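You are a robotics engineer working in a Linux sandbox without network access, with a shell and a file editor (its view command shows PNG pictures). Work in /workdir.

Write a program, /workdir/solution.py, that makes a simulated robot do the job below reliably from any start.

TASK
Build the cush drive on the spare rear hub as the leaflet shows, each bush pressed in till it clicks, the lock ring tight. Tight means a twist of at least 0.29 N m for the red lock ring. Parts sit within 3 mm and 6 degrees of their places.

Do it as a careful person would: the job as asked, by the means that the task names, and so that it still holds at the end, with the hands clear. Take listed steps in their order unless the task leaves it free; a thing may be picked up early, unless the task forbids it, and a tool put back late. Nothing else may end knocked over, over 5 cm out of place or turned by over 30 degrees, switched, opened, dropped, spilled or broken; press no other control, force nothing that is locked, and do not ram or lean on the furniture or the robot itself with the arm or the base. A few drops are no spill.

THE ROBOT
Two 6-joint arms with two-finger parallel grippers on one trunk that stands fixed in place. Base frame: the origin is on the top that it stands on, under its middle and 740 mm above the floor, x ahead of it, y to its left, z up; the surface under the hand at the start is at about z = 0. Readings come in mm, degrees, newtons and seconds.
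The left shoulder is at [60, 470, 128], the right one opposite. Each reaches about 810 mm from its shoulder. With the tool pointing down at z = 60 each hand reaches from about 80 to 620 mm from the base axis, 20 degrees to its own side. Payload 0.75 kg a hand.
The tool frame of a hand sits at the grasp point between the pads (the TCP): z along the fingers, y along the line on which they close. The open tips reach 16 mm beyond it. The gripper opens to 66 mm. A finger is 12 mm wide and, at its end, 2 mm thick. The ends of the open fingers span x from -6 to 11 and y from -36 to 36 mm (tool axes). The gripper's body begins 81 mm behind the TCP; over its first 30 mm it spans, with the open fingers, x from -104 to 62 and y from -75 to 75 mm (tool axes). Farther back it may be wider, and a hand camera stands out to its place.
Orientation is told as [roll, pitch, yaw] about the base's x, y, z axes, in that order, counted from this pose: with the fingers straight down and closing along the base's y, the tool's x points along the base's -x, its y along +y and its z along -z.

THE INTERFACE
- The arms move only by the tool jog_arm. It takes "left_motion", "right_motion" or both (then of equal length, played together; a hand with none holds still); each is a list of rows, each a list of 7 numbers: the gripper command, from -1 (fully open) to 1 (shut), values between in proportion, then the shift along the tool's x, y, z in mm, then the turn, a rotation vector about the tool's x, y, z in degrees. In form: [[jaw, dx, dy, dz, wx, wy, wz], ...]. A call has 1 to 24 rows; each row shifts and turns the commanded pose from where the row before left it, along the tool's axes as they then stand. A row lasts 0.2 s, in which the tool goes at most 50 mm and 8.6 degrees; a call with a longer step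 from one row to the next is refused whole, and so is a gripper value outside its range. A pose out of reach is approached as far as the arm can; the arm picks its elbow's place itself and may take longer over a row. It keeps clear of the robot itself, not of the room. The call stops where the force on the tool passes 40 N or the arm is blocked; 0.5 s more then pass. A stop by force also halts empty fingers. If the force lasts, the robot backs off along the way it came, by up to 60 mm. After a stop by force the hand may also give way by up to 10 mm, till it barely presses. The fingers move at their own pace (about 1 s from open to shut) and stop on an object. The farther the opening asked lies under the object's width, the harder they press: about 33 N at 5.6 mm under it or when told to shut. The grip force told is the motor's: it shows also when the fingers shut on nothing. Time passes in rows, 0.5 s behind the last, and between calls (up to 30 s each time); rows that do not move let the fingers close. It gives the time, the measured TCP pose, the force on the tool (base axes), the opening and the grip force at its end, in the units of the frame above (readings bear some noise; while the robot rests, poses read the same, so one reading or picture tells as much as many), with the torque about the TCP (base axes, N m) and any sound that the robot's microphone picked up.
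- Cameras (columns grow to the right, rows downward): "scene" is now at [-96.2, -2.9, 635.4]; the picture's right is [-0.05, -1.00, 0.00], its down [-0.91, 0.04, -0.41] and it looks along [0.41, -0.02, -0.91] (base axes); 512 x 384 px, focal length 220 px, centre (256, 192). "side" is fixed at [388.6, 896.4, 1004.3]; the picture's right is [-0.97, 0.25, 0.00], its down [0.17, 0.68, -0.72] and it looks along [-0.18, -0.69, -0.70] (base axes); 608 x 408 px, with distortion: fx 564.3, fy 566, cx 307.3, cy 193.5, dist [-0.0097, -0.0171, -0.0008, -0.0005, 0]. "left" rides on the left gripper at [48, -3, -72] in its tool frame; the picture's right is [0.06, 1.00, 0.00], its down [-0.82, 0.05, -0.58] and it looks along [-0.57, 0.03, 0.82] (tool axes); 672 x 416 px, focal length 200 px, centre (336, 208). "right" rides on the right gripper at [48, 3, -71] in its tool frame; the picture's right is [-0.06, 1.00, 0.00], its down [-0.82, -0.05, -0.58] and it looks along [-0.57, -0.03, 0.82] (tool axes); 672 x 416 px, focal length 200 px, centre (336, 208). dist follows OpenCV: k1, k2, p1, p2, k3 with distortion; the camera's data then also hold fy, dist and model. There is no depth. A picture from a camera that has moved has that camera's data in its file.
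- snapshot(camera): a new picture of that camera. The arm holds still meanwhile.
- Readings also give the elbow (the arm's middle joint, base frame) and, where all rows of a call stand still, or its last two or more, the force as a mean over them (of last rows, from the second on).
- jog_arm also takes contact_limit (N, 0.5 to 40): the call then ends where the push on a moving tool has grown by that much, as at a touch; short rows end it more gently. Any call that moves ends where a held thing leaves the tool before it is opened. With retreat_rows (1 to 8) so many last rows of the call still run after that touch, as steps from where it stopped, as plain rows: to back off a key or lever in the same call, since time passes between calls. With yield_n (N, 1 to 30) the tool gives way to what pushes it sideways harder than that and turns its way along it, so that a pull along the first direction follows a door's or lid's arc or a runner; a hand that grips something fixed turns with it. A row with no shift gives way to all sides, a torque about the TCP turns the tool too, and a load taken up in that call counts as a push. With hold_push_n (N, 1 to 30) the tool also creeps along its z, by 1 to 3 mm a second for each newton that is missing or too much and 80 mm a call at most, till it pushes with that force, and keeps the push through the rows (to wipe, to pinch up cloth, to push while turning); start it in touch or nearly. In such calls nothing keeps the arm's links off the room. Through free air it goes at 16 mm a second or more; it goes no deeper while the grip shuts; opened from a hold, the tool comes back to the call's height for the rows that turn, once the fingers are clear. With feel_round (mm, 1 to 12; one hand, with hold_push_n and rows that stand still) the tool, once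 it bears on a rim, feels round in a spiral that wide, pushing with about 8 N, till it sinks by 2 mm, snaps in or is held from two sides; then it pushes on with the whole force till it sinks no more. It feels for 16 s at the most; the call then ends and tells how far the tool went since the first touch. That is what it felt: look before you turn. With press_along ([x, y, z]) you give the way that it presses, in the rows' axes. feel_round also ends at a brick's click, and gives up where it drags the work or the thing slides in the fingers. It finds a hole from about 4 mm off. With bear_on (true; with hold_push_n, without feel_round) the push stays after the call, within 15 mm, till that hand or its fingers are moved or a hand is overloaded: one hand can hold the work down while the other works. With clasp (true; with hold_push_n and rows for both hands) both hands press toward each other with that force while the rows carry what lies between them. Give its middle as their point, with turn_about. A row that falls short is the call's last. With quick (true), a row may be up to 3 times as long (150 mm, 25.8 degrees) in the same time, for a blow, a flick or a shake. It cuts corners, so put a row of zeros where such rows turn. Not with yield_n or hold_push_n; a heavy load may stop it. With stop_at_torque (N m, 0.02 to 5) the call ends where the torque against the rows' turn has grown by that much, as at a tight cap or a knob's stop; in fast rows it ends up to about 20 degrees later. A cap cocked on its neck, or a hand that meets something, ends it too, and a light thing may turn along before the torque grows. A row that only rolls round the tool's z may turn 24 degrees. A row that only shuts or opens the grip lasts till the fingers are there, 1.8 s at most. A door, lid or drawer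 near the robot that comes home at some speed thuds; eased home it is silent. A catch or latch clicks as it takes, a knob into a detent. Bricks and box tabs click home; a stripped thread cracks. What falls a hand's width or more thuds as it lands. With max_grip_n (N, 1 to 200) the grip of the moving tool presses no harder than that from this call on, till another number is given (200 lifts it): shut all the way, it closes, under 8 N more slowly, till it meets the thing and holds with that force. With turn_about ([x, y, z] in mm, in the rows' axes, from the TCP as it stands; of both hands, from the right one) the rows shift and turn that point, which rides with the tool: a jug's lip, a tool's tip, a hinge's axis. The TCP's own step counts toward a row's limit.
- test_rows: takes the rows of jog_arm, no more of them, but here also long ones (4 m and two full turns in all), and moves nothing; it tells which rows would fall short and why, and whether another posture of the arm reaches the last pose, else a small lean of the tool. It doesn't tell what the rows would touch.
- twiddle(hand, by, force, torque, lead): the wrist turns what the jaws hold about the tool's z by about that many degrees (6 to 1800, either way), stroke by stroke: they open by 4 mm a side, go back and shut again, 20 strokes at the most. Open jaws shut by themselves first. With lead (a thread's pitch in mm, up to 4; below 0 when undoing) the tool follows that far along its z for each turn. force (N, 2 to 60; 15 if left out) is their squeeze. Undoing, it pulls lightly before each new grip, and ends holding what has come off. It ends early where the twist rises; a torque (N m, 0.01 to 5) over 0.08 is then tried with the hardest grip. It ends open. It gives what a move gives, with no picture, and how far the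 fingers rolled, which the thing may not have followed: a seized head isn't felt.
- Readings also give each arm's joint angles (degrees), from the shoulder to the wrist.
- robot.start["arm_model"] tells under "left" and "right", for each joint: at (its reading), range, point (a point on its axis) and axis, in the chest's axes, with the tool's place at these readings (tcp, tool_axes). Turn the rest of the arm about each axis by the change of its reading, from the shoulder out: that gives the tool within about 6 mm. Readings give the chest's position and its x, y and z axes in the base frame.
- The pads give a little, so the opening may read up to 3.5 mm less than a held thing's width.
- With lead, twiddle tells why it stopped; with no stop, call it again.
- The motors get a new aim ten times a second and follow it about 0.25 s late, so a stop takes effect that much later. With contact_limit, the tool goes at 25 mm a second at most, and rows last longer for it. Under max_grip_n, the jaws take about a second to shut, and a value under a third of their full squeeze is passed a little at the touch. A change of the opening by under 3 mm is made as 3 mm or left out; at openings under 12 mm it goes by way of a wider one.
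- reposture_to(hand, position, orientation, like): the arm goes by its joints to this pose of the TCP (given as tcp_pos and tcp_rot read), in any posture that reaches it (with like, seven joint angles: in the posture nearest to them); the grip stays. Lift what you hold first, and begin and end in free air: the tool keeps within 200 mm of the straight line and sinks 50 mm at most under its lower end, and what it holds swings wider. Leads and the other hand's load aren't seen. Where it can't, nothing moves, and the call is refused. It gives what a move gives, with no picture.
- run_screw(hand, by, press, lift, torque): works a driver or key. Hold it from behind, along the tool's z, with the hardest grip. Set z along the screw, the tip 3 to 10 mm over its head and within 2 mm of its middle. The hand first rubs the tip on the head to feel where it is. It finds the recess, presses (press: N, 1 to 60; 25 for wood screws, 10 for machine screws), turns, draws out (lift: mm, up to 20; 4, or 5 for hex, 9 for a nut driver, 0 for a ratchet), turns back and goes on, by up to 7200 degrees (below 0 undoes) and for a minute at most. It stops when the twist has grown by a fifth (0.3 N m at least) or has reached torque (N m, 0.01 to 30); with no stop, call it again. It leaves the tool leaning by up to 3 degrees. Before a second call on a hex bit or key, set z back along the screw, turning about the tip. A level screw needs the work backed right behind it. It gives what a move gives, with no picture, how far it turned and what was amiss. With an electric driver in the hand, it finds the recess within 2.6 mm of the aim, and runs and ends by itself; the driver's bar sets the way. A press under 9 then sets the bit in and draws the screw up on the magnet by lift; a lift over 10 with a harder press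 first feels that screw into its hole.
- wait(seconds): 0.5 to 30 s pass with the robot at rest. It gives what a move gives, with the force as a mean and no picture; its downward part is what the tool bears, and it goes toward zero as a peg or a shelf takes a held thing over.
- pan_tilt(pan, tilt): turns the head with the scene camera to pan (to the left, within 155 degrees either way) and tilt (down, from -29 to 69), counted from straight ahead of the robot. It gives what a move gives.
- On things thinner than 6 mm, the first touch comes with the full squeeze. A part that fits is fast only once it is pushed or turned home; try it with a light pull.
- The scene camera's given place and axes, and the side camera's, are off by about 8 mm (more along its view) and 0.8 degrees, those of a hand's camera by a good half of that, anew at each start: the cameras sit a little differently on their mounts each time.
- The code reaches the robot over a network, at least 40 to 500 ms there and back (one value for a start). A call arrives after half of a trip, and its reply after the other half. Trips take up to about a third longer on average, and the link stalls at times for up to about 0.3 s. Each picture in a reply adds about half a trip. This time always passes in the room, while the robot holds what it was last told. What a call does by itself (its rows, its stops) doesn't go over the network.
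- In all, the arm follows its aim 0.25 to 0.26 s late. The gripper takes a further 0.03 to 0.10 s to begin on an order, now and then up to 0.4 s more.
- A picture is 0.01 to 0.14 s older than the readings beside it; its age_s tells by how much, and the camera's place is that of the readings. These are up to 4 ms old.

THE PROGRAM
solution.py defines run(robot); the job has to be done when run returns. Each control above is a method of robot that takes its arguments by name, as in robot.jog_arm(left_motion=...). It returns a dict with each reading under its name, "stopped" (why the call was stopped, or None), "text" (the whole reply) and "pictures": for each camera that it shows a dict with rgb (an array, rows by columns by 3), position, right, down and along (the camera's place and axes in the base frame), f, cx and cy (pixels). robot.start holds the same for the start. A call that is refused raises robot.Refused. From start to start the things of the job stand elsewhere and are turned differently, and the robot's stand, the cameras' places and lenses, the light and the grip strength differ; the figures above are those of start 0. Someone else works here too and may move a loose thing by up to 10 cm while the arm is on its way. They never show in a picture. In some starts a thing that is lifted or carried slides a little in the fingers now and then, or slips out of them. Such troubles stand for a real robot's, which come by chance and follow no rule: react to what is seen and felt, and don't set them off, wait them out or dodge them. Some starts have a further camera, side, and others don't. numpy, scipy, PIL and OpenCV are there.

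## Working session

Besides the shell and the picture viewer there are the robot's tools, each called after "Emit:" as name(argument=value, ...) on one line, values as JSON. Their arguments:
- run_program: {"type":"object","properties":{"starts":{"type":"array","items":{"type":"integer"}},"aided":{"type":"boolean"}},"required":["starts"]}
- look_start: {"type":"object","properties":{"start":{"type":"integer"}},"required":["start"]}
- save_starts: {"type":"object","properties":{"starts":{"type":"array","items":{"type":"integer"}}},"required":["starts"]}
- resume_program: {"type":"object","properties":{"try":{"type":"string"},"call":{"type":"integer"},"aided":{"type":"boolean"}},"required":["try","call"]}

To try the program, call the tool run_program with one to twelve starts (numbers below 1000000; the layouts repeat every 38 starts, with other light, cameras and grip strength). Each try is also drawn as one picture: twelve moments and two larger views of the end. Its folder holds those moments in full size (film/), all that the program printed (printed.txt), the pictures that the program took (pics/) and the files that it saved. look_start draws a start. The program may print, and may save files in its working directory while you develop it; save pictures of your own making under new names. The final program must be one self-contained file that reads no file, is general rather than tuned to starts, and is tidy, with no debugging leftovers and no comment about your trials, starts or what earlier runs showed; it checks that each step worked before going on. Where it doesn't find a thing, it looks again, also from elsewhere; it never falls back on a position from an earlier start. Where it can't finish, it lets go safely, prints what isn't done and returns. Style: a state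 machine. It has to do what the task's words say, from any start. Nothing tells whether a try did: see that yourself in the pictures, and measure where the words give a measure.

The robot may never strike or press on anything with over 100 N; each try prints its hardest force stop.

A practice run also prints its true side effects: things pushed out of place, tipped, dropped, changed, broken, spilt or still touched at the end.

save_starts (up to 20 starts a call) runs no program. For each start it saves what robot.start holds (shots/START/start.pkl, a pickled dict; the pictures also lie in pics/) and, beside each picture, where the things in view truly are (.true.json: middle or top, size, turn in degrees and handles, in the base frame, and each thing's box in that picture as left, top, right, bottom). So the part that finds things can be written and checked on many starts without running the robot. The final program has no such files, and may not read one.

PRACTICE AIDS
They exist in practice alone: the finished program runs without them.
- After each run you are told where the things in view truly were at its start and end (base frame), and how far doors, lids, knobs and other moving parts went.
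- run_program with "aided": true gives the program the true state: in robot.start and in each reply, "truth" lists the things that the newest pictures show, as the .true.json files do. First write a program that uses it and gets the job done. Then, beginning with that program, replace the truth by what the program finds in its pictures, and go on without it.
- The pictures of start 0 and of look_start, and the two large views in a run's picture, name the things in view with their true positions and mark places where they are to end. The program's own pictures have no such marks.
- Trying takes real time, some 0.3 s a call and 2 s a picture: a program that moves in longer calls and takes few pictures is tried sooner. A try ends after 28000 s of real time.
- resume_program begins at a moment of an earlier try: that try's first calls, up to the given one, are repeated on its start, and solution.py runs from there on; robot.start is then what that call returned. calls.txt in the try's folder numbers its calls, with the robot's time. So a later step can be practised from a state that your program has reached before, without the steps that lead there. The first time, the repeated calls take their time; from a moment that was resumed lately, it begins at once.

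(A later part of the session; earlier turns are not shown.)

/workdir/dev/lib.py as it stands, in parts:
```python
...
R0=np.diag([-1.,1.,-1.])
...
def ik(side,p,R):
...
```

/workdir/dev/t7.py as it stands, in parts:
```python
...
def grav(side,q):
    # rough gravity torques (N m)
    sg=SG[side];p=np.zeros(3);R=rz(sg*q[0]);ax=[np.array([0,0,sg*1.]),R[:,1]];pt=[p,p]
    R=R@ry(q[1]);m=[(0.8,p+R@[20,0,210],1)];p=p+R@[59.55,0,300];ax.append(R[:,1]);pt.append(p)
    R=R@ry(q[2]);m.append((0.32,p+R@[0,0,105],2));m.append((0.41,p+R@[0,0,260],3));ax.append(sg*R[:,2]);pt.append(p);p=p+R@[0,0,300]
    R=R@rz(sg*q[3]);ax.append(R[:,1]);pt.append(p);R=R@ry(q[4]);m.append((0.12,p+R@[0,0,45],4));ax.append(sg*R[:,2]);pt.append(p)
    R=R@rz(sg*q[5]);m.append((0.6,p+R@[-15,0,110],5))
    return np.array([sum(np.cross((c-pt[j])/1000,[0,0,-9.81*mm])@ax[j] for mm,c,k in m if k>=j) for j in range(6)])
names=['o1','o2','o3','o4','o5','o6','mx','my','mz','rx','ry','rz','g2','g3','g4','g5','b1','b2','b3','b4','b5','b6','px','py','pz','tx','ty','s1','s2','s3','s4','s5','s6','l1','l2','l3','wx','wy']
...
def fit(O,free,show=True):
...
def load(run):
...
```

View /workdir/pics/m.png

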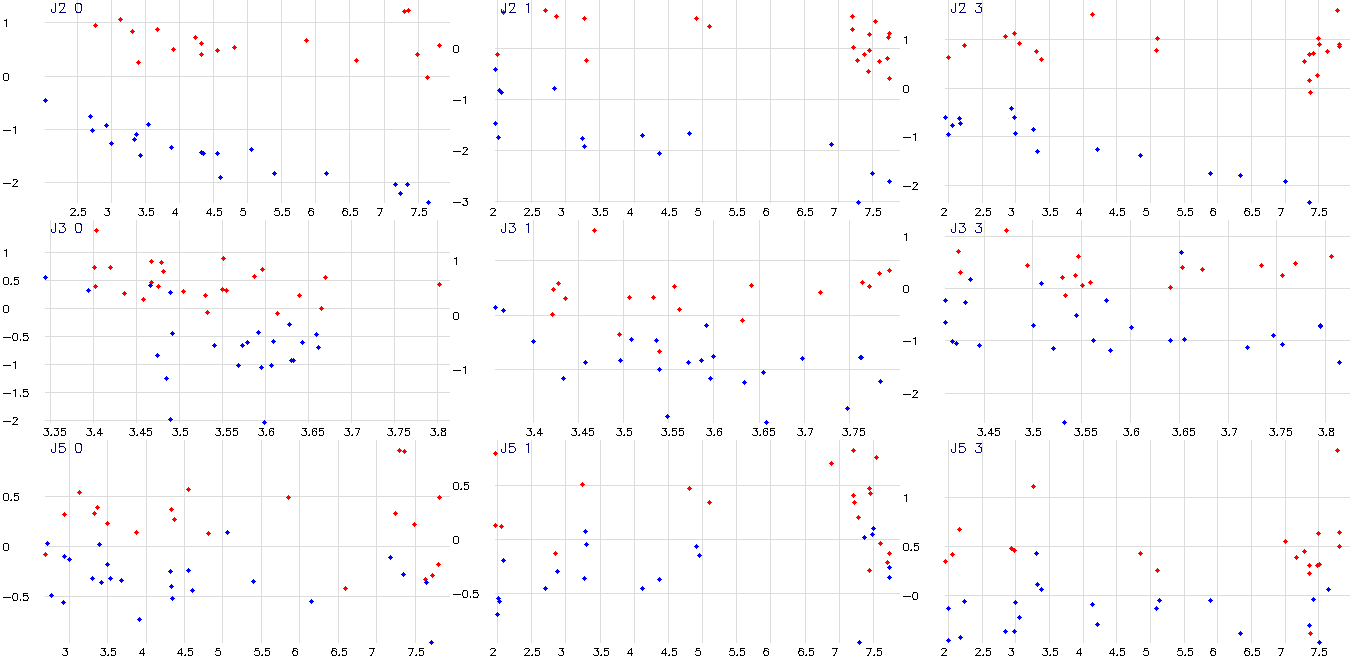

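```bash
cd /workdir; mkdir -p src; cat > src/a_geom.py <<'E'
# ---------------------------------------------------------------- geometry

DOWN = np.diag([-1.0, 1.0, -1.0])
UP = np.array([0.0, 0.0, 1.0])


def rot(vector):
    """Rotation matrix of a rotation vector in degrees."""
    return cv2.Rodrigues(np.radians(np.asarray(vector, float)))[0]


def rotvec(matrix):
    return Rotation.from_matrix(matrix[:3, :3]).as_rotvec(degrees=True)


def rot_y(angle):
    c, s = math.cos(math.radians(angle)), math.sin(math.radians(angle))
    return np.array([[c, 0, s], [0, 1, 0], [-s, 0, c]])


def rot_z(angle):
    c, s = math.cos(math.radians(angle)), math.sin(math.radians(angle))
    return np.array([[c, -s, 0], [s, c, 0], [0, 0, 1]])


def pose(position=(0, 0, 0), rotation=None):
    out = np.eye(4)
    out[:3, 3] = position
    if rotation is not None:
        out[:3, :3] = rotation
    return out


def small_pose(change):
    """Pose of a shift (first three numbers) and a rotation vector (last three)."""
    return pose(change[:3], rot(change[3:]))


def inverse(frame):
    return pose(-frame[:3, :3].T @ frame[:3, 3], frame[:3, :3].T)


def apply(frame, points):
    return np.asarray(points, float) @ frame[:3, :3].T + frame[:3, 3]


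def shifted(frame, shift):
    return pose(frame[:3, 3] + shift, frame[:3, :3])


def raised(frame, height):
    return shifted(frame, UP * height)


def at_height(frame, height):
    return raised(frame, height - frame[2, 3])


def heading(vector):
    return math.degrees(math.atan2(vector[1], vector[0]))


def toward(angle):
    return np.array([math.cos(math.radians(angle)), math.sin(math.radians(angle)), 0.0])


def wrap(angle, period=360.0):
    return (angle + period / 2) % period - period / 2


def flat_distance(a, b):
    return math.hypot(a[0] - b[0], a[1] - b[1])


def lean(frame):
    """Angle between a frame's z axis and the vertical."""
    return math.degrees(math.acos(np.clip(frame[2, 2], -1, 1)))


def hand_pose(position, yaw, tilt=0.0):
    """Fingers down, the camera facing `yaw`, the fingers swung that way by `tilt`."""
    return pose(position, rot_z(yaw) @ rot_y(-tilt) @ DOWN)


# ---------------------------------------------------------------- arm kinematics

SIGN = {"left": -1, "right": 1}
UPPER_ARM = np.array([59.55, 0.0, 300.0])
FOREARM = 300.0
WRIST_TO_TCP = 199.8
JOINT_LOW = np.array([-170, -95, 33, -80, 20, -168])
JOINT_HIGH = np.array([170, 66, 172, 80, 120, 168])


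def shoulder(side):
    return np.array([60.0, -470.0 * SIGN[side], 128.0])


def forward(side, q):
    sign = SIGN[side]
    turn = rot_z(sign * q[0]) @ rot_y(q[1])
    place = shoulder(side) + turn @ UPPER_ARM
    turn = turn @ rot_y(q[2])
    place = place + turn[:, 2] * FOREARM
    turn = turn @ rot_z(sign * q[3]) @ rot_y(q[4]) @ rot_z(sign * q[5])
    return pose(place + turn[:, 2] * WRIST_TO_TCP, turn)


def joints(side, tool):
    """Elbow-up joint angles of a tool pose; the arm stays stretched for poses beyond it."""
    sign = SIGN[side]
    wrist = tool[:3, 3] - tool[:3, 2] * WRIST_TO_TCP - shoulder(side)
    upper = math.hypot(UPPER_ARM[0], UPPER_ARM[2])
    crank = math.atan2(UPPER_ARM[0], UPPER_ARM[2])
    bend = math.acos(max(-1.0, min(1.0, (wrist @ wrist - upper ** 2 - FOREARM ** 2) / (2 * upper * FOREARM))))
    lift = (math.atan2(math.hypot(wrist[0], wrist[1]), wrist[2]) - crank
            - math.atan2(FOREARM * math.sin(bend), upper + FOREARM * math.cos(bend)))
    swing, lift, elbow = heading(wrist), math.degrees(lift), math.degrees(bend + crank)
    rest = (rot_z(swing) @ rot_y(lift + elbow)).T @ tool[:3, :3]
    roll = math.degrees(math.atan2(rest[1, 2], rest[0, 2]))
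    pitch = math.degrees(math.acos(max(-1.0, min(1.0, rest[2, 2]))))
    spin = math.degrees(math.atan2(rest[2, 1], -rest[2, 0]))
    return np.array([sign * swing, lift, elbow, sign * roll, pitch, sign * spin])


def read_pose(reply, side):
    turn = Rotation.from_euler("xyz", reply[side + "_tcp_rot"], degrees=True).as_matrix()
    return pose(reply[side + "_tcp_pos"], turn @ DOWN)


def joint_lag(q):
    """How far the motors' aim leads each joint while it turns down (first) and up (second)."""
    stretch = 0.306 * math.sin(math.radians(q[1] + 11.2)) * 13.0 + 3.6
    return (np.array([-0.17, -0.1 - 0.28 * max(stretch, 1.0), -0.7, -0.18, -0.2, -0.2]),
            np.array([0.17, 0.7, 0.2, 0.18, 0.35, 0.2]))
E
cat > dev/t9.py <<'E'
import sys; sys.path.insert(0,'/workdir/dev')
from lib import *
from t7 import grav
for p in ([280,0,200],[200,300,40],[100,340,30],[400,100,30],[280,0,90],[300,300,250]):
    q=ik('left',np.array(p,float),R0);print(q,grav('left',q),0.306*np.sin(np.radians(q[1]+11.2))*13+3.6)
E
python3 dev/t9.py
```

```text
[ 64.92  36.5   40.79  -0.   102.72  64.92] [0.   7.77 3.45 0.08 0.04 0.  ] 6.5420679805578885
[ 50.53 -12.85 143.12   0.    49.73  50.53] [0.   2.39 2.72 0.05 0.06 0.  ] 3.485427153887326
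[ 72.9  -29.87 158.68  -0.    51.19  72.9 ] [ 0.    0.67  2.75  0.07  0.03 -0.  ] 2.3266380355220804
[47.42 35.47 75.62  0.   68.91 47.42] [0.   7.57 3.32 0.06 0.06 0.  ] 6.493789627931465
[64.92 35.52 63.64 -0.   80.84 64.92] [ 0.    7.74  3.49  0.08  0.04 -0.  ] 6.4960907896573215
[ 35.31 -12.25  99.19   0.    93.06  35.31] [0.   3.29 3.56 0.05 0.07 0.  ] 3.5270351043805364
```

```bash
cd /workdir; cat > dev/t10.py <<'E'
import sys; sys.path.insert(0,'/workdir/dev')
from t7 import *
base=names[:5]+names[6:12]
for run in sys.argv[1:]:
    O=load(run);print(run)
    E,eh=fit(O,base+['g2','g3','g5','px','py','pz','tx','ty'],False)
    bad=[i for i in range(len(O)) if abs(E[i,3:]).max()>.6];print(bad,[O[i]['inl'] for i in bad],E[bad])
    O=[o for i,o in enumerate(O) if i not in bad]
    fit(O,base,False)
    fit(O,base+['g2','g3','g5'],False)
    fit(O,base+['g2','g3','g5','px','py','pz'],False)
    fit(O,base+['g2','g3','g5','tx','ty'],False)
    fit(O,base+['g2','g3','g5','tx','ty','px','py','pz'])
    fit(O,base+['g2','g3','g5','s1','s2','s3','s5','s6'],False)
    fit(O,base+['g2','g3','g5','wx','wy'],False)
    fit(O,base+['g2','g3','g5','l1','l2','l3'],False)
E
export OMP_NUM_THREADS=1; python3 dev/t10.py runs/007_start24 runs/007_start6 runs/007_start22
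```

```text
runs/007_start24
 cost 253 hub [269.67  -5.28  76.78] [0.21 0.04] rms [1.49 0.78 0.33 0.08 0.09 0.34] at hub [0.19 0.26 0.17]
[26, 30, 31, 41, 43] [np.int64(154), np.int64(161), np.int64(147), np.int64(158), np.int64(162)] [[-4.68 -2.42  0.33  0.    0.01 -1.21]
 [ 6.57 -0.65 -0.86  0.12  0.09  1.22]
 [ 3.71 -1.41  0.18 -0.04 -0.07  0.91]
 [-2.15  1.5  -0.54  0.04 -0.14 -0.68]
 [-4.24  3.54 -0.84  0.08 -0.2  -1.07]]
 cost 136 hub [266.92  -4.45  78.9 ] [ 0.58 -0.05] rms [0.51 0.46 0.36 0.09 0.08 0.12] at hub [0.15 0.22 0.18]
 cost 126 hub [266.61  -4.84  78.77] [0.53 0.03] rms [0.51 0.46 0.34 0.09 0.08 0.12] at hub [0.14 0.22 0.17]
 cost 111 hub [269.32  -5.43  77.16] [0.12 0.05] rms [0.52 0.43 0.31 0.08 0.07 0.12] at hub [0.14 0.19 0.16]
 cost 120 hub [266.7   -4.83  78.77] [0.55 0.03] rms [0.52 0.45 0.35 0.09 0.08 0.12] at hub [0.14 0.22 0.16]
 cost 105 hub [269.4   -5.08  77.18] [0.29 0.05] rms [0.53 0.43 0.31 0.08 0.07 0.12] at hub [0.14 0.18 0.16]
    left o1 -1.38 o2 0.04 o3 0.11 o4 3.28 o5 -0.42 mx -6.93 my 6.92 mz 5.65 rx -0.24 ry -0.06 rz 4.64 g2 -0.01 g3 -0.04 g5 0.17 tx -0.08 ty -0.02 px 4.93 py 1.34 pz 0.06
    right o1 0.41 o2 0.10 o3 -0.09 o4 -0.77 o5 -1.90 mx -0.96 my 4.49 mz -2.97 rx -0.55 ry 0.49 rz 0.17 g2 0.00 g3 -0.12 g5 0.14 tx 0.15 ty 0.07 px 1.64 py -0.26 pz -2.24
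 cost 110 hub [266.19  -4.97  78.84] [0.5  0.32] rms [0.49 0.46 0.31 0.08 0.07 0.12] at hub [0.13 0.22 0.15]
 cost 122 hub [266.78  -4.84  78.63] [0.54 0.04] rms [0.51 0.46 0.33 0.09 0.08 0.12] at hub [0.14 0.21 0.16]
 cost 110 hub [265.64  -4.17  78.16] [ 0.5 -0.2] rms [0.52 0.41 0.28 0.07 0.07 0.12] at hub [0.14 0.18 0.17]
runs/007_start6
 cost 542 hub [283.36   1.52  76.29] [-0.07  0.01] rms [2.42 0.98 0.33 0.1  0.09 0.55] at hub [0.16 0.18 0.2 ]
[3, 9, 10, 26, 28, 30, 31, 33, 35, 36, 40, 43] [np.int64(181), np.int64(173), np.int64(177), np.int64(142), np.int64(163), np.int64(149), np.int64(164), np.int64(165), np.int64(161), np.int64(160), np.int64(159), np.int64(134)] [[ 4.17 -0.15  0.67  0.07  0.14 -0.75]
 [ 4.14  0.27 -0.2  -0.02  0.03 -0.86]
 [ 3.42  0.31  0.09 -0.03 -0.01 -0.72]
 [-6.81 -2.97  0.4   0.01  0.04 -1.68]
 [-2.32 -1.53  0.56 -0.1   0.11 -0.97]
 [ 6.23 -1.12 -0.43  0.03 -0.01  1.14]
 [ 5.62 -1.12 -0.34  0.04  0.    1.24]
 [ 2.61 -0.48  0.12 -0.01 -0.01  0.71]
 [ 5.62 -0.68 -0.43  0.05 -0.01  1.11]
 [ 2.89 -0.84 -0.58  0.11 -0.04  0.86]
 [-3.57  1.68 -0.01 -0.03  0.01 -0.87]
 [-7.45  4.17 -0.53  0.03 -0.18 -1.6 ]]
 cost 231 hub [281.15   4.29  78.84] [ 0.17 -0.03] rms [0.84 0.63 0.62 0.14 0.18 0.2 ] at hub [0.17 0.25 0.25]
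 cost 225 hub [281.03   4.23  78.87] [ 0.17 -0.09] rms [0.85 0.63 0.59 0.14 0.18 0.21] at hub [0.17 0.22 0.24]
 cost 214 hub [283.15   2.86  77.41] [ 0.78 -0.08] rms [0.84 0.62 0.55 0.13 0.17 0.2 ] at hub [0.18 0.2  0.24]
 cost 142 hub [281.38   4.34  78.88] [0.11 0.02] rms [0.71 0.59 0.34 0.12 0.09 0.2 ] at hub [0.15 0.16 0.16]
 cost 135 hub [283.32   0.05  76.98] [-0.56  0.06] rms [0.71 0.57 0.31 0.11 0.09 0.2 ] at hub [0.14 0.15 0.16]
    left o1 -0.05 o2 0.34 o3 0.09 o4 3.22 o5 0.77 mx -3.96 my 8.09 mz 5.29 rx 0.06 ry -0.46 rz 5.72 g2 -0.01 g3 -0.07 g5 0.28 tx 0.09 ty -0.36 px 7.39 py -1.07 pz -0.39
    right o1 -1.39 o2 -0.10 o3 0.18 o4 0.78 o5 2.29 mx -0.35 my -5.07 mz 3.79 rx -0.54 ry 0.30 rz -1.71 g2 0.00 g3 -0.04 g5 0.00 tx -0.21 ty -0.16 px -2.67 py -2.97 pz -1.59
 cost 216 hub [281.05   4.71  79.25] [ 0.22 -0.5 ] rms [0.83 0.61 0.57 0.13 0.18 0.2 ] at hub [0.19 0.21 0.24]
 cost 218 hub [281.53   4.28  78.45] [ 0.14 -0.1 ] rms [0.84 0.62 0.57 0.14 0.18 0.2 ] at hub [0.18 0.2  0.25]
 cost 206 hub [280.19   4.3   78.44] [ 0.12 -0.26] rms [0.82 0.64 0.53 0.13 0.16 0.21] at hub [0.17 0.17 0.25]
runs/007_start22
 cost 135 hub [275.47  15.09  76.84] [-0.98 -0.01] rms [1.03 0.51 0.26 0.07 0.06 0.22] at hub [0.13 0.15 0.16]
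[26, 30, 44] [np.int64(181), np.int64(198), np.int64(188)] [[-2.6  -0.97 -0.44  0.07  0.07 -0.61]
 [ 3.92 -0.98 -0.01  0.    0.05  0.69]
 [-2.95  2.56 -0.41 -0.02 -0.11 -0.68]]
 cost 141 hub [274.67  14.37  78.46] [-2.08 -0.06] rms [0.71 0.39 0.31 0.09 0.08 0.15] at hub [0.14 0.14 0.2 ]
 cost 134 hub [274.65  14.17  78.38] [-2.09  0.  ] rms [0.7  0.37 0.3  0.09 0.08 0.15] at hub [0.14 0.13 0.19]
 cost 130 hub [275.85  10.93  76.97] [-2.64  0.03] rms [0.71 0.35 0.29 0.08 0.08 0.15] at hub [0.13 0.13 0.19]
 cost 109 hub [274.55  14.16  78.35] [-2.09  0.  ] rms [0.69 0.34 0.29 0.07 0.06 0.15] at hub [0.13 0.14 0.16]
 cost 104 hub [275.62  12.62  76.79] [-1.96  0.03] rms [0.71 0.32 0.26 0.07 0.06 0.15] at hub [0.12 0.13 0.16]
    left o1 0.70 o2 -0.12 o3 -0.29 o4 -1.77 o5 -0.62 mx 1.19 my 1.98 mz 6.28 rx -0.61 ry 0.06 rz 1.30 g2 -0.01 g3 -0.01 g5 0.09 tx 0.15 ty 0.22 px 0.19 py -1.87 pz -1.74
    right o1 -1.22 o2 0.05 o3 0.69 o4 3.07 o5 0.04 mx -1.58 my 1.54 mz -2.04 rx 0.08 ry -0.26 rz 3.94 g2 -0.00 g3 -0.10 g5 0.12 tx 0.27 ty 0.02 px 2.18 py -2.74 pz -0.04
 cost 123 hub [274.56  13.61  78.49] [-2.12  0.14] rms [0.68 0.33 0.28 0.08 0.08 0.15] at hub [0.14 0.13 0.18]
 cost 133 hub [274.74  14.19  78.31] [-2.1   0.01] rms [0.69 0.36 0.3  0.09 0.08 0.15] at hub [0.14 0.13 0.19]
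 cost 123 hub [274.53  14.91  78.72] [-2.06 -0.04] rms [0.7  0.34 0.28 0.07 0.08 0.15] at hub [0.14 0.12 0.19]
```

```bash
cd /workdir; python3 - <<'E'
s=open('src/a_geom.py').read()
i=s.index('def joint_lag')
s=s[:i]+'''def joint_lag(q):
    """How far the motors' aim leads each joint while its angle falls (first) and rises (second)."""
    stretch = 306 * math.sin(math.radians(q[1] + 11.2)) + FOREARM * math.sin(math.radians(q[1] + q[2]))
    return (np.array([-0.17, -max(0.4, 0.005 * stretch - 0.43), -0.6, -0.18, -0.2, -0.2]),
            np.array([0.17, 0.6, 0.2, 0.18, 0.3, 0.2]))
'''
open('src/a_geom.py','w').write(s)
E
cat > src/0_head.py <<'E'
"""Builds the cush drive on the spare rear hub."""

import math

import cv2
import numpy as np
from scipy.spatial.transform import Rotation
E
cat > src/b_vision.py <<'E'
# ---------------------------------------------------------------- pictures

class View:
    """A picture with its camera's pose."""

    def __init__(self, picture, frame=None):
        self.rgb = np.ascontiguousarray(picture["rgb"][..., :3])
        self.focal = picture["f"]
        self.centre = np.array([picture["cx"], picture["cy"]]) - 0.5
        self.frame = self.told_frame(picture) if frame is None else frame
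        self.hidden = np.zeros(self.rgb.shape[:2], bool)
        self.colour = cv2.GaussianBlur(self.rgb.astype(np.float32), (0, 0), 0.7)
        self.grey = self.colour.mean(axis=2)

    @staticmethod
    def told_frame(picture):
        axes = np.array([picture["right"], picture["down"], picture["along"]], float).T
        return pose(picture["position"], Rotation.from_matrix(axes).as_matrix())

    @property
    def eye(self):
        return self.frame[:3, 3]

    def project(self, points):
        local = (np.asarray(points, float) - self.eye) @ self.frame[:3, :3]
        return local[..., :2] / np.maximum(local[..., 2:], 1e-3) * self.focal + self.centre

    def on_level(self, pixels, height):
        pixels = np.asarray(pixels, float)
        rays = np.concatenate([(pixels - self.centre) / self.focal, np.ones(pixels.shape[:-1] + (1,))], -1)
        rays = rays @ self.frame[:3, :3].T
        return self.eye + rays * ((height - self.eye[2]) / np.minimum(rays[..., 2:], -1e-6))

    def shows(self, pixels, border=2):
        rows, columns = self.hidden.shape
        inside = ((pixels[..., 0] >= border) & (pixels[..., 0] < columns - 1 - border)
                  & (pixels[..., 1] >= border) & (pixels[..., 1] < rows - 1 - border))
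        return inside & ~nearest(self.hidden, pixels)

    def from_above(self, image, low, high, height, step):
        """The image laid onto a level plane; rows run along x and columns along y."""
        x, y = np.meshgrid(np.arange(low[0], high[0], step), np.arange(low[1], high[1], step), indexing="ij")
        return sample(image, self.project(np.stack([x, y, np.full(x.shape, float(height))], -1)))


def nearest(image, pixels):
    columns = np.clip(np.rint(pixels[..., 0]), 0, image.shape[1] - 1).astype(int)
    rows = np.clip(np.rint(pixels[..., 1]), 0, image.shape[0] - 1).astype(int)
    return image[rows, columns]


def sample(image, pixels):
    grid = np.clip(pixels, -1e4, 1e4).astype(np.float32)
    flat = grid.reshape(grid.shape[0], -1, 2)
    values = cv2.remap(image, flat, None, cv2.INTER_LINEAR, borderMode=cv2.BORDER_REPLICATE)
    return values.reshape(pixels.shape[:-1] + image.shape[2:])


class Edges:
    """Points on a model's edges, each with the edge's direction and the way across it.

    `rise` is +1 where the image should brighten across the edge, -1 where it should darken
    and 0 where it may do either. `layer` picks the image in which the edge is sought.
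    """

    def __init__(self, points, along, across, rise, layer=0):
        self.points = np.asarray(points, float).reshape(-1, 3)
        count = len(self.points)
        self.along = np.broadcast_to(along, (count, 3)).astype(float)
        self.across = np.broadcast_to(across, (count, 3)).astype(float)
        self.rise = np.broadcast_to(rise, count).astype(float)
        self.layer = np.broadcast_to(layer, count).astype(int)

    def fields(self):
        return self.points, self.along, self.across, self.rise, self.layer

    def __add__(self, other):
        return Edges(*[np.concatenate(pair) for pair in zip(self.fields(), other.fields())])

    def __getitem__(self, keep):
        return Edges(*[field[keep] for field in self.fields()])

    def __len__(self):
        return len(self.points)


def arc(centre, radius, count, rise, layer=0, start=0.0, span=360.0):
    angles = np.radians(start + (np.arange(count) + 0.5) * span / count)
    outward = np.stack([np.cos(angles), np.sin(angles), 0 * angles], 1)
    return Edges(np.asarray(centre, float) + radius * outward, np.cross(UP, outward), outward, rise, layer)


def stroke(start, end, across, count, rise, layer=0):
    start, end = np.asarray(start, float), np.asarray(end, float)
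    shares = (np.arange(count)[:, None] + 0.5) / count
    return Edges(start + shares * (end - start), (end - start) / np.linalg.norm(end - start), across, rise, layer)


def joined(pieces):
    return Edges(*[np.concatenate(field) for field in zip(*[piece.fields() for piece in pieces])])


def edge_pixels(view, frame, edges):
    """Where the edge points fall in the picture, with the unit directions along and across."""
    pixels = view.project(apply(frame, edges.points))
    along = view.project(apply(frame, edges.points + 0.05 * edges.along)) - pixels
    along /= np.maximum(np.linalg.norm(along, axis=1, keepdims=True), 1e-9)
    across = np.stack([along[:, 1], -along[:, 0]], 1)
    outward = view.project(apply(frame, edges.points + 0.05 * edges.across)) - pixels
    return pixels, along, across * np.where((outward * across).sum(1) < 0, -1, 1)[:, None]


def seek_edges(layers, edges, pixels, along, across, reach):
    """Offset and contrast of the strongest fitting edge within `reach` pixels of each point."""
    steps = np.arange(-reach - 1, reach + 1.01, 0.25)
    lines = pixels[:, None, None] + steps[:, None, None] * across[:, None, None] \
        + np.array([-0.8, 0, 0.8])[:, None] * along[:, None, None]
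    profiles = np.zeros((len(edges), len(steps)))
    for index in np.unique(edges.layer):
        mine = edges.layer == index
        profiles[mine] = sample(layers[index], lines[mine]).mean(axis=2)
    slopes = profiles[:, 6:] - profiles[:, :-6]
    slopes = np.where(edges.rise[:, None] == 0, np.abs(slopes), slopes * edges.rise[:, None])
    places = steps[3:-3]
    best = (slopes * (1 - 0.35 * (places / (reach + 0.5)) ** 2)).argmax(axis=1)
    rows = np.arange(len(best))
    for _ in range(3):
        best = np.clip(best, 1, len(places) - 2)
        best = best + np.stack([slopes[rows, best + k] for k in (-1, 0, 1)]).argmax(axis=0) - 1
    at_end = (best == 0) | (best == len(places) - 1)
    best = np.clip(best, 1, len(places) - 2)
    before, peak, after = (slopes[rows, best + k] for k in (-1, 0, 1))
    fine = np.clip(0.5 * (before - after) / np.minimum(before - 2 * peak + after, -1e-9), -1, 1)
    return places[best] + 0.25 * fine, np.where(at_end, 0, peak)


class Fit:
    """A fitted pose, the share of its visible edge points that match, and its information matrix."""

    def __init__(self, frame, share, count, information):
        self.frame, self.share, self.count, self.information = frame, share, count, information


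def fit_model(view, layers, outline, frame, spread, reaches, contrast=6.0):
    """Pulls a model's edges onto those of the picture.

    `outline` gives the edges seen from an eye in the model's frame. `spread` tells by how many
    mm and degrees, in the model's axes, the pose may stray from `frame`.
    """
    start, stiffness = frame, 1 / np.asarray(spread, float) ** 2
    share, count, information = 0.0, 0, np.zeros((6, 6))
    for reach in reaches:
        edges = outline(apply(inverse(frame), view.eye))
        edges = edges[view.shows(view.project(apply(frame, edges.points)))]
        if len(edges) < 8:
            return Fit(frame, 0.0, 0, information)
        pixels, along, across = edge_pixels(view, frame, edges)
        offsets, strength = seek_edges(layers, edges, pixels, along, across, reach)
        slopes = np.stack([((view.project(apply(frame @ small_pose(0.01 * unit), edges.points)) - pixels)
                            * across).sum(1) / 0.01 for unit in np.eye(6)], 1)
        trust = np.clip(strength / contrast - 0.6, 0, 1)
        away = inverse(start) @ frame
        away = np.concatenate([away[:3, 3], rotvec(away)])
        step = np.zeros(6)
        for scale in np.geomspace(reach, max(0.35, reach / 8), 6):
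            weights = trust / (1 + ((offsets - slopes @ step) / scale) ** 2) ** 2 / 0.5 ** 2
            information = slopes.T @ (slopes * weights[:, None])
            step = np.linalg.solve(information + np.diag(stiffness), slopes.T @ (weights * offsets) - stiffness * away)
        frame = frame @ small_pose(step)
        count = int(((np.abs(offsets - slopes @ step) < 0.7) & (strength > contrast)).sum())
        share = count / len(edges)
    return Fit(frame, share, count, information)


def slide_model(view, layers, outline, frames, shifts, gap=2.0, cap=25.0):
    """The best of some poses, each tried at many shifts, by the contrast across the model's edges."""
    best_score, best_frame = -np.inf, frames[0]
    for frame in frames:
        edges = outline(apply(inverse(frame), view.eye))
        edges = edges[::max(1, len(edges) // 110)]
        across = edge_pixels(view, frame, edges)[2] * gap
        pixels = view.project(apply(frame, edges.points)[None] + shifts[:, None])
        steps = np.zeros(pixels.shape[:2])
        for index in np.unique(edges.layer):
            mine = edges.layer == index
            steps[:, mine] = (nearest(layers[index], pixels[:, mine] + across[mine])
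                              - nearest(layers[index], pixels[:, mine] - across[mine]))
        steps = np.where(edges.rise == 0, np.abs(steps), steps * edges.rise)
        scores = (np.clip(steps, -cap, cap) * view.shows(pixels)).mean(axis=1)
        if scores.max() > best_score:
            best_score, best_frame = scores.max(), shifted(frame, shifts[scores.argmax()])
    return best_frame, best_score


def grid(reach, step, heights=(0,)):
    line = np.arange(-reach, reach + step / 2, step)
    return np.stack(np.meshgrid(line, line, heights), -1).reshape(-1, 3).astype(float)


# ---------------------------------------------------------------- the hub

HUB_TOP = 77.0
HUB_RADIUS = 68.0
PITCH_RADIUS = 46.0
POCKET_RADIUS = 15.1


def five_places(radius=PITCH_RADIUS, height=0.0, turn=0.0):
    return np.array([radius * toward(72 * k + turn) + UP * height for k in range(5)])


HUB_EDGES = joined([arc((0, 0, 0), HUB_RADIUS, 100, -1)] + [arc(p, POCKET_RADIUS, 30, 1) for p in five_places()])


def spot_hub(view):
    """The hub's face in a wide view, and how well it matches."""
    step, half, low = 2.0, 76, np.array([50.0, -350.0])
    level = view.from_above(view.grey, low, (600, 350), HUB_TOP, step)
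    x, y = np.meshgrid(*[np.arange(-half, half + 1, step)] * 2, indexing="ij")
    mask = (np.hypot(x, y) < HUB_RADIUS + 6).astype(np.float32)
    best = (-1.0, None)
    for turn in range(-36, 36, 4):
        face = np.hypot(x, y) < HUB_RADIUS
        for pocket in five_places(turn=turn):
            face &= np.hypot(x - pocket[0], y - pocket[1]) > POCKET_RADIUS
        pattern = cv2.GaussianBlur(face.astype(np.float32), (0, 0), 1)
        scores = np.nan_to_num(cv2.matchTemplate(level, pattern, cv2.TM_CCOEFF_NORMED, mask=mask), posinf=0, neginf=0)
        if scores.max() > best[0]:
            place = low + half + step * np.array(np.unravel_index(scores.argmax(), scores.shape))
            best = (float(scores.max()), pose([*place, HUB_TOP], rot_z(turn)))
    return best[1], best[0]


def fit_hub(view, guess, doubt):
    """The empty hub's pose in a hand picture, from a guess that may be `doubt` mm off."""
    layers, outline = [view.grey], lambda eye: HUB_EDGES
    if doubt > 4:
        turns = [guess @ pose(rotation=rot_z(turn)) for turn in (-8, -4, 0, 4, 8)]
        guess = slide_model(view, layers, outline, turns, grid(doubt, 3, (-16, -8, 0, 8, 16)), gap=3)[0]
    return fit_model(view, layers, outline, guess, [30, 30, 30, 10, 10, 10], (7, 5, 4, 3, 2, 2), contrast=8)
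E
cat > src/c_arm.py <<'E'
# ---------------------------------------------------------------- the robot

OPEN_WIDTH = 66.0
SHUT = 1.0


def jaw_for(width):
    return float(np.clip(1 - 2 * width / OPEN_WIDTH, -1, 1))


class Link:
    """Passes calls to the robot and keeps the newest readings."""

    def __init__(self, robot):
        self.robot, self.reply = robot, robot.start

    def call(self, control, **arguments):
        self.reply = getattr(self.robot, control)(**arguments)
        return self.reply

    def picture(self, camera):
        return self.robot.snapshot(camera=camera)["pictures"][camera]


class Arm:
    """One arm, moved in true poses: its calibration and its joints' friction are allowed for."""

    # Corrections: base shift (3) and tilt (2), joint offsets (6), camera shift (3) and turn (3).
    SPREAD = np.array([3, 3, 2, 0.3, 0.3, 1.5, 0.4, 0.5, 3, 2.5, 4, 4, 4, 4, 0.4, 0.4, 0.4])

    def __init__(self, link, side):
        self.link, self.side = link, side
        self.errors = np.zeros(len(self.SPREAD))
        self.jaw = -1.0
        self.aim = self.q
        self.mount = inverse(read_pose(link.reply, side)) @ View.told_frame(link.reply["pictures"][side])

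    @property
    def q(self):
        return joints(self.side, read_pose(self.link.reply, self.side))

    @property
    def width(self):
        return self.link.reply[self.side + "_gripper_width"]

    @property
    def force(self):
        return np.array(self.link.reply[self.side + "_ft_force"])

    @property
    def tool(self):
        return self.true_tool(self.q, self.errors)

    def base_error(self, errors):
        pivot = pose(shoulder(self.side))
        return pivot @ small_pose([*errors[:5], 0]) @ inverse(pivot)

    def true_tool(self, q, errors):
        return self.base_error(errors) @ forward(self.side, q + errors[5:11])

    def true_camera(self, told, errors):
        q = joints(self.side, told @ inverse(self.mount))
        return self.true_tool(q, errors) @ self.camera_in_tool(errors)

    def camera_in_tool(self, errors):
        return pose(errors[11:14]) @ self.mount @ pose(rotation=rot(errors[14:]))

    def q_for(self, tool):
        return joints(self.side, inverse(self.base_error(self.errors)) @ tool) - self.errors[5:11]

    def reaches(self, tool):
        q = self.q_for(tool)
        return bool(np.all(q > JOINT_LOW) and np.all(q < JOINT_HIGH))

    def look(self):
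        picture = self.link.picture(self.side)
        told = View.told_frame(picture)
        view = View(picture, self.true_camera(told, self.errors))
        view.told = told
        view.tool = view.frame @ inverse(self.camera_in_tool(self.errors))
        return view

    # -- moving

    def between(self, start, end, step):
        """Joint angles along a path that swings round the shoulder and keeps the wrist in range."""
        def polar(q):
            tool = forward(self.side, q)
            arm = tool[:3, 3] - shoulder(self.side)
            swing = heading(arm)
            local = rot_z(-swing) @ tool[:3, :3] @ DOWN
            axis = np.cross(UP, local[:, 2])
            tip = axis * math.degrees(math.acos(min(1, local[2, 2]))) / max(np.linalg.norm(axis), 1e-9)
            spin = heading((rot(-tip) @ local)[:, 0])
            return np.array([swing, math.hypot(arm[0], arm[1]), arm[2], tip[0], tip[1], spin])

        def unfold(values):
            swing, radius, height, tip_x, tip_y, spin = values
            return pose(shoulder(self.side) + radius * toward(swing) + UP * height,
                        rot_z(swing) @ rot([tip_x, tip_y, 0]) @ rot_z(spin) @ DOWN)

        first, last = polar(start), polar(end)
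        change = last - first
        length = math.hypot(math.radians(change[0]) * max(first[1], last[1]), *change[1:3])
        turn = math.hypot(change[0] + change[5], *change[3:5])
        count = max(1, math.ceil(length / step), math.ceil(turn / 7.5))
        return [joints(self.side, unfold(first + change * (k + 1) / count)) for k in range(count)]

    def path(self, tools, step):
        route, q = [], self.q
        for tool in tools:
            route += self.between(q, self.q_for(tool), step)
            q = route[-1]
        return route

    def rows_to(self, start, end):
        """Rows that take the motors' aim from one set of joint angles to another."""
        before, after = forward(self.side, start), forward(self.side, end)
        change = inverse(before) @ after
        turn = rotvec(change)
        if np.linalg.norm(change[:3, 3]) > 49 or np.linalg.norm(turn) > 8.5:
            return self.rows_to(start, (start + end) / 2) + self.rows_to((start + end) / 2, end)
        return [[self.jaw, *map(float, change[:3, 3]), *map(float, turn)]]

    def follow(self, route, **options):
        """Moves through joint angles, with each aim led by the joint's lag."""
        rows, aim, held = [], self.aim, self.q
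        start, going = held.copy(), np.zeros(6)
        for q in route:
            moving = np.abs(q - held) > 0.04
            going = np.where(moving, np.sign(q - held), going)
            held = np.where(moving, q, held)
            falling, rising = joint_lag(q)
            following = np.where(moving, q + np.where(going > 0, rising, falling), aim)
            rows += self.rows_to(aim, following)
            aim = following
        reply = self.send(rows, **options)
        self.aim = aim
        q = self.q
        falling, rising = joint_lag(q)
        implied = q + np.where(going > 0, rising, falling)
        self.aim = np.where(going != 0, aim + GAIN * (implied - aim), np.clip(aim, q + falling, q + rising))
        return reply

    def send(self, rows, **options):
        for first in range(0, len(rows), 24):
            reply = self.link.call("jog_arm", **{self.side + "_motion": rows[first:first + 24]}, **options)
            if reply["stopped"]:
                break
        return reply

    def still(self, count):
        return [[self.jaw, 0, 0, 0, 0, 0, 0]] * count

    def move(self, *tools, step=35.0, **options):
        return self.follow(self.path(tools, step), **options)

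    def set_jaw(self, jaw, **options):
        self.jaw = jaw
        return self.send(self.still(2), **options)


GAIN = 1.0


class Calibration:
    """Finds both arms' errors and the hub's pose from the hands' views of the hub."""

    def __init__(self, arms, hub):
        self.arms, self.hub, self.sightings = arms, hub, []

    def add(self, arm, view, fit):
        noise = np.linalg.inv(fit.information + 1e-6 * np.eye(6)) + np.diag([0.15] * 3 + [0.08] * 3) ** 2
        weight = np.linalg.cholesky(np.linalg.inv(noise)).T
        self.sightings.append((arm, view.told, inverse(view.frame) @ fit.frame, weight))
        self.solve()

    def unpack(self, values):
        size = len(Arm.SPREAD)
        hub = pose([values[0], values[1], HUB_TOP], rot_z(values[2]))
        return hub, {side: values[3 + k * size:3 + (k + 1) * size] for k, side in enumerate(self.arms)}

    def misfit(self, values):
        hub, errors = self.unpack(values)
        terms = [errors[side] / Arm.SPREAD for side in self.arms]
        for arm, told, seen, weight in self.sightings:
            gap = inverse(arm.true_camera(told, errors[arm.side]) @ seen) @ hub
            terms.append(weight @ np.concatenate([gap[:3, 3], np.degrees(cv2.Rodrigues(gap[:3, :3])[0].ravel())]))
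        return np.concatenate(terms)

    def solve(self):
        values = np.concatenate([self.hub[:2, 3], [heading(self.hub[:, 0])]] + [arm.errors for arm in self.arms.values()])
        for _ in range(2):
            misfit = self.misfit(values)
            slopes = np.stack([(self.misfit(values + 1e-3 * unit) - misfit) / 1e-3 for unit in np.eye(len(values))], 1)
            values = values - np.linalg.lstsq(slopes, misfit, rcond=None)[0]
        self.hub, errors = self.unpack(values)
        for side, arm in self.arms.items():
            arm.errors = errors[side]
        self.worst = float(np.abs(self.misfit(values)).max())
E
cat > build.sh <<'E'
#!/bin/bash
cd /workdir
python3 - <<'P'
import glob
parts=[open(f).read().strip('\n') for f in sorted(glob.glob('src/*.py'))]
open('dev/sol.py','w').write('\n\n\n'.join(parts)+'\n')
P
E
chmod +x build.sh; ./build.sh
cat > dev/rec.py <<'E'
import pickle,numpy as np,time
np.set_printoptions(suppress=True,precision=2,linewidth=200)
class Rec:
    """records every call for offline study"""
    def __init__(s,robot):
        s.robot=robot;s.start=robot.start;s.Refused=robot.Refused;s.n=0
        s.f=open('calls.pkl','wb');s.t=open('log.txt','w');s.dump(('start',{},robot.start))
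    def dump(s,x): pickle.dump(x,s.f);s.f.flush()
    def log(s,*a): print('[%d]'%s.n,*a,file=s.t,flush=True)
    def __getattr__(s,name):
        def f(**kw):
            r=getattr(s.robot,name)(**kw);s.n+=1;s.dump((name,kw,r));s.last=r;return r
        return f
def load(run):
    import glob
    f=open(sorted(glob.glob(f'/workdir/runs/{run}*'))[-1]+'/calls.pkl','rb');out=[]
    while True:
        try: out.append(pickle.load(f))
        except EOFError: return out
E
cat > dev/exp0.py <<'E'
from sol import *
import sol
from rec import *
PARK={'left':hand_pose([280,420,250],0),'right':hand_pose([280,-420,250],0)}
def setup(robot,sides=('left','right')):
    link=Link(robot);arms={s:Arm(link,s) for s in ('left','right')}
    hub,sc=spot_hub(View(robot.start['pictures']['scene']))
    cal=Calibration(arms,hub)
    for s,a in arms.items(): a.move(PARK[s])
    for s in sides:
        a=arms[s];az=heading(hub[:3,3]-shoulder(s));n=0
        for spin,back,z,tilt in ((0,20,200,0),(-70,0,195,0),(-140,0,200,0),(0,150,130,20),(70,0,195,0),(140,0,200,0)):
            yaw=az+spin
            T=hand_pose([*(cal.hub[:3,3]-back*toward(yaw))[:2],z],yaw,tilt)
            while not a.reaches(T): T=shifted(T,-5*toward(az))
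            a.move(at_height(a.tool,max(a.tool[2,3],195)),at_height(T,max(z,195)),T)
            v=a.look();f=fit_hub(v,cal.hub,36 if n==0 else 15)
            robot.log(s,'hub',f.share,f.count,(f.frame[:3,3]-cal.hub[:3,3]))
            if f.share>.5: cal.add(a,v,f);n+=1
        robot.log(s,a.errors,cal.hub[:3,3],cal.worst)
        a.move(PARK[s])
    robot.dump(('cal',{s:a.errors for s,a in arms.items()},cal.hub))
    return link,arms,cal
E
cat > solution.py <<'E'
import sys; sys.path.insert(0,'/workdir/dev')
from exp0 import *
def run(robot):
    robot=Rec(robot)
    link,arms,cal=setup(robot)
    L,R=arms['left'],arms['right']
    # own fingers at several openings
    for a,p,yaw in ((L,[200,200,150],-150),(R,[200,-200,150],150)):
        a.move(hand_pose(p,yaw,-10))
        for w in (66,48,30,15,0):
            a.set_jaw(jaw_for(w));a.send(a.still(3));a.look();robot.log(a.side,w,a.width)
        a.set_jaw(-1);a.move(PARK[a.side])
    # the other gripper
    for yaw in (0,-90,-180+10):
        L.move(hand_pose([280,110,170],yaw))
        R.move(hand_pose([280,-110,240],90,42));R.look();robot.log('grip',yaw,L.tool)
    L.move(PARK['left'])
    R.move(hand_pose([275,-130,130],90,45));R.look()
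    R.move(hand_pose([275,-130,200],90,20),PARK['right'])
    # settling
    rng=np.random.default_rng(0)
    for gain in (1.0,0.5):
        sol.GAIN=gain
        for k in range(6):
            T=hand_pose([300+rng.uniform(-30,30),50+rng.uniform(-20,20),185],rng.uniform(-150,30))
            L.move(raised(shifted(T,rng.uniform(-40,40,3)*[1,0,0]+[0,80,0]),25),raised(T,15),T)
            out=''
            for it in range(5):
                E=L.tool;out+=' | %5.1f %5.1f %5.1f  %.1f'%(*(E[:3,3]-T[:3,3]),np.linalg.norm(rotvec(inverse(E)@T)))
                L.move(T)
            robot.log(gain,out)
E
```

```text
(no output)
```

Emit:
run_program(starts=[24], aided=true)

```text
start 24: the program ran to its end; ended at 277 s after 152 calls; force stops 0; side effects: none; picture: runs/008_start24/film.png
truly, at the start (base frame, mm): blue inner spacer middle [323.0, 353.0, 6.0], turned 27.0 degrees; five-pin drive flange middle [379.0, 153.0, 24.0], turned 116.0 degrees; quick-change sprocket middle [354.0, -251.0, 23.0], turned -90.0 degrees; black axle collar middle [440.0, -24.0, 10.0], turned 146.0 degrees; orange cush bush middle [158.0, 11.0, 14.0], turned 116.0 degrees; orange cush bush middle [230.0, 144.0, 14.0], turned 137.0 degrees; orange cush bush middle [66.0, 111.0, 14.0], turned 143.0 degrees; orange cush bush middle [94.0, 51.0, 14.0], turned -37.0 degrees; orange cush bush middle [110.0, 164.0, 14.0], turned 68.0 degrees; red lock ring middle [94.0, -73.0, 7.0], turned -46.0 degrees; awning hub grease tin middle [477.0, -506.0, 34.0], turned -94.0 degrees; steel drip pan middle [422.0, -497.0, 10.0], turned -94.0 degrees; awning contact spray can middle [597.0, -509.0, 107.0], turned -94.0 degrees; black sprocket rest middle [354.0, -251.0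, 10.0], turned -100.0 degrees; cush drive leaflet middle [613.0, 71.0, 133.0], turned -93.0 degrees; steel drip pan middle [489.0, 461.0, 10.0], turned -94.0 degrees
truly, at the end (base frame, mm): blue inner spacer middle [323.0, 353.0, 6.0], turned 27.0 degrees; five-pin drive flange middle [379.0, 153.0, 24.0], turned 116.0 degrees; quick-change sprocket middle [354.0, -251.0, 23.0], turned -90.0 degrees; black axle collar middle [440.0, -24.0, 10.0], turned 146.0 degrees; orange cush bush middle [158.0, 11.0, 14.0], turned 116.0 degrees; orange cush bush middle [230.0, 144.0, 14.0], turned 137.0 degrees; orange cush bush middle [66.0, 111.0, 14.0], turned 143.0 degrees; orange cush bush middle [94.0, 51.0, 14.0], turned -37.0 degrees; orange cush bush middle [110.0, 164.0, 14.0], turned 68.0 degrees; red lock ring middle [94.0, -73.0, 7.0], turned -46.0 degrees; steel drip pan middle [422.0, -497.0, 10.0], turned -94.0 degrees; black sprocket rest middle [354.0, -251.0, 10.0], turned -100.0 degrees; awning hub grease tin middle [477.0, -506.0, 34.0], turned -94.0 degrees; cush drive leaflet middle [613.0, 71.0, 133.0], turned -93.0 degrees; awning contact spray can middle [597.0, -509.0, 107.0], turned -94.0 degrees
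```

```bash
cd /workdir; d=$(ls -d runs/* | tail -1); echo $d; grep -v '^ ' $d/log.txt; ls $d/pics/*.png | xargs -n1 basename | tr '\n' ' '
```

```text
runs/008_start24
[4] left hub 0.972 243 [-10.8    7.24   4.03]
[6] left hub 1.0 250 [ 7.57  3.42 -0.23]
[8] left hub 0.98 245 [ 0.56 -1.98 -0.17]
[10] left hub 0.94 235 [1.03 1.38 0.99]
[12] left hub 0.984 246 [-0.18  0.06 -0.04]
[14] left hub 0.98 245 [ 0.    0.22 -0.09]
[14] left [ 0.    0.   -1.04 -0.08  0.   -0.   -0.12  0.06  3.22 -0.38 -4.57 -6.91  3.79  4.9  -0.05  0.16  0.13] [253.07 -10.64  77.  ] 1.7286891207395052
[17] right hub 0.952 238 [15.18 -8.16 -3.15]
[19] right hub 0.98 245 [-4.9  -2.83  0.24]
[21] right hub 0.976 244 [-0.74 -0.03  0.03]
[23] right hub 0.92 230 [-0.25  1.48 -0.6 ]
[25] right hub 0.964 241 [ 0.03 -0.04 -0.13]
[27] right hub 0.98 245 [-0.15  0.2   0.13]
[27] right [-0.52 -0.69  0.18  0.06  0.26  0.63  0.1  -0.37 -0.91 -2.09  0.12 -0.8   4.05 -1.99  0.49  0.51  0.32] [266.29  -4.64  77.  ] 1.727900681579528
[33] left 66 66.0
[36] left 48 47.9
[39] left 30 30.0
[42] left 15 14.9
[45] left 0 0.0
[51] right 66 66.0
[54] right 48 47.9
[57] right 30 30.0
[60] right 15 14.9
[63] right 0 0.0
[68] grip 0 [[ -1.    -0.     0.   282.27]
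[71] grip -90 [[  0.01   1.     0.01 278.07]
[74] grip -170 [[  0.98   0.18  -0.   281.25]
[84] 1.0  |   1.7   0.7  15.0  1.5 |   1.4  -0.9 -14.3  1.6 |   0.4   0.9   3.1  0.6 |  -1.4   0.4  -0.4  0.3 |  -0.7  -0.0  -4.4  0.9
[90] 1.0  |  -2.7  -1.7   7.9  1.0 |   0.7  -0.4  -9.4  1.1 |  -0.5   0.3   0.0  0.3 |  -0.4   0.0   0.4  0.4 |   1.0  -0.1  -0.1  0.2
[96] 1.0  |  -0.3   1.3  10.7  0.9 |   0.1  -1.6 -10.1  1.0 |  -0.4   0.5   0.3  0.3 |   0.3  -1.3   0.1  0.4 |   0.2   1.3  -5.2  0.9
[102] 1.0  |  -1.6   2.7  13.2  1.3 |   0.8  -1.8 -11.6  1.3 |   0.0  -0.6   0.6  0.5 |  -0.1  -0.5  -0.4  0.1 |   2.1   0.4   0.5  0.2
[109] 1.0  |  -0.7   0.5   6.3  0.7 |   0.1  -1.1  -7.7  0.8 |  -0.1  -0.4   1.3  0.2 |  -0.0  -0.7   4.3  0.7 |  -0.1   0.1  -5.0  0.9
[116] 1.0  |   0.1  -0.7   0.9  0.3 |   2.5   1.7   0.0  0.3 |  -1.2  -0.0  -0.6  0.1 |  -0.1   0.0   0.4  0.3 |   0.1   0.2   0.9  0.3
[122] 0.5  |  -1.4   1.7  13.5  1.4 |   0.6  -0.1  -5.5  0.6 |  -0.9  -0.4  -2.6  0.5 |   0.7   0.5  -1.5  0.5 |   0.4  -0.3  -0.5  0.2
[128] 0.5  |  -0.5   1.1  11.3  1.0 |   0.3  -0.6  -7.4  0.7 |   0.8   1.0  -2.1  0.2 |   0.5   0.7   1.1  0.4 |  -0.1  -0.3  -1.6  0.3
[134] 0.5  |  -2.5   0.3  13.0  1.6 |   0.6  -0.5  -6.5  0.9 |   0.7  -0.7  -6.1  0.7 |  -0.6   0.1  -0.3  0.3 |   0.7   0.9  -1.2  0.3
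[140] 0.5  |   0.9   2.7   8.0  1.0 |  -0.1   0.3  -2.4  0.5 |  -1.7  -0.6  -0.7  0.4 |   0.1  -0.1   0.3  0.5 |   0.6   0.4  -0.7  0.4
[146] 0.5  |  -0.1   2.0   9.3  0.9 |   0.9   0.1  -5.7  0.5 |  -0.3   0.6  -3.2  0.5 |  -0.1   0.1   0.6  0.2 |   0.2  -0.4  -1.6  0.0
[152] 0.5  |  -2.5  -0.7   8.8  1.0 |   1.2  -1.2  -9.3  1.2 |   0.0  -0.7  -4.3  0.5 |   0.2   0.6   0.3  0.1 |   1.1  -1.2   0.2  0.2
000_left.png 000_right.png 000_scene.png 000_side.png 005_left.png 007_left.png 010_left.png 013_left.png 015_left.png 018_left.png 022_right.png 024_right.png 027_right.png 030_right.png 032_right.png 035_right.png 043_left.png 047_left.png 050_left.png 054_left.png 057_left.png 066_right.png 069_right.png 073_right.png 076_right.png 080_right.png 087_right.png 090_right.png 094_right.png 098_right.png 
```

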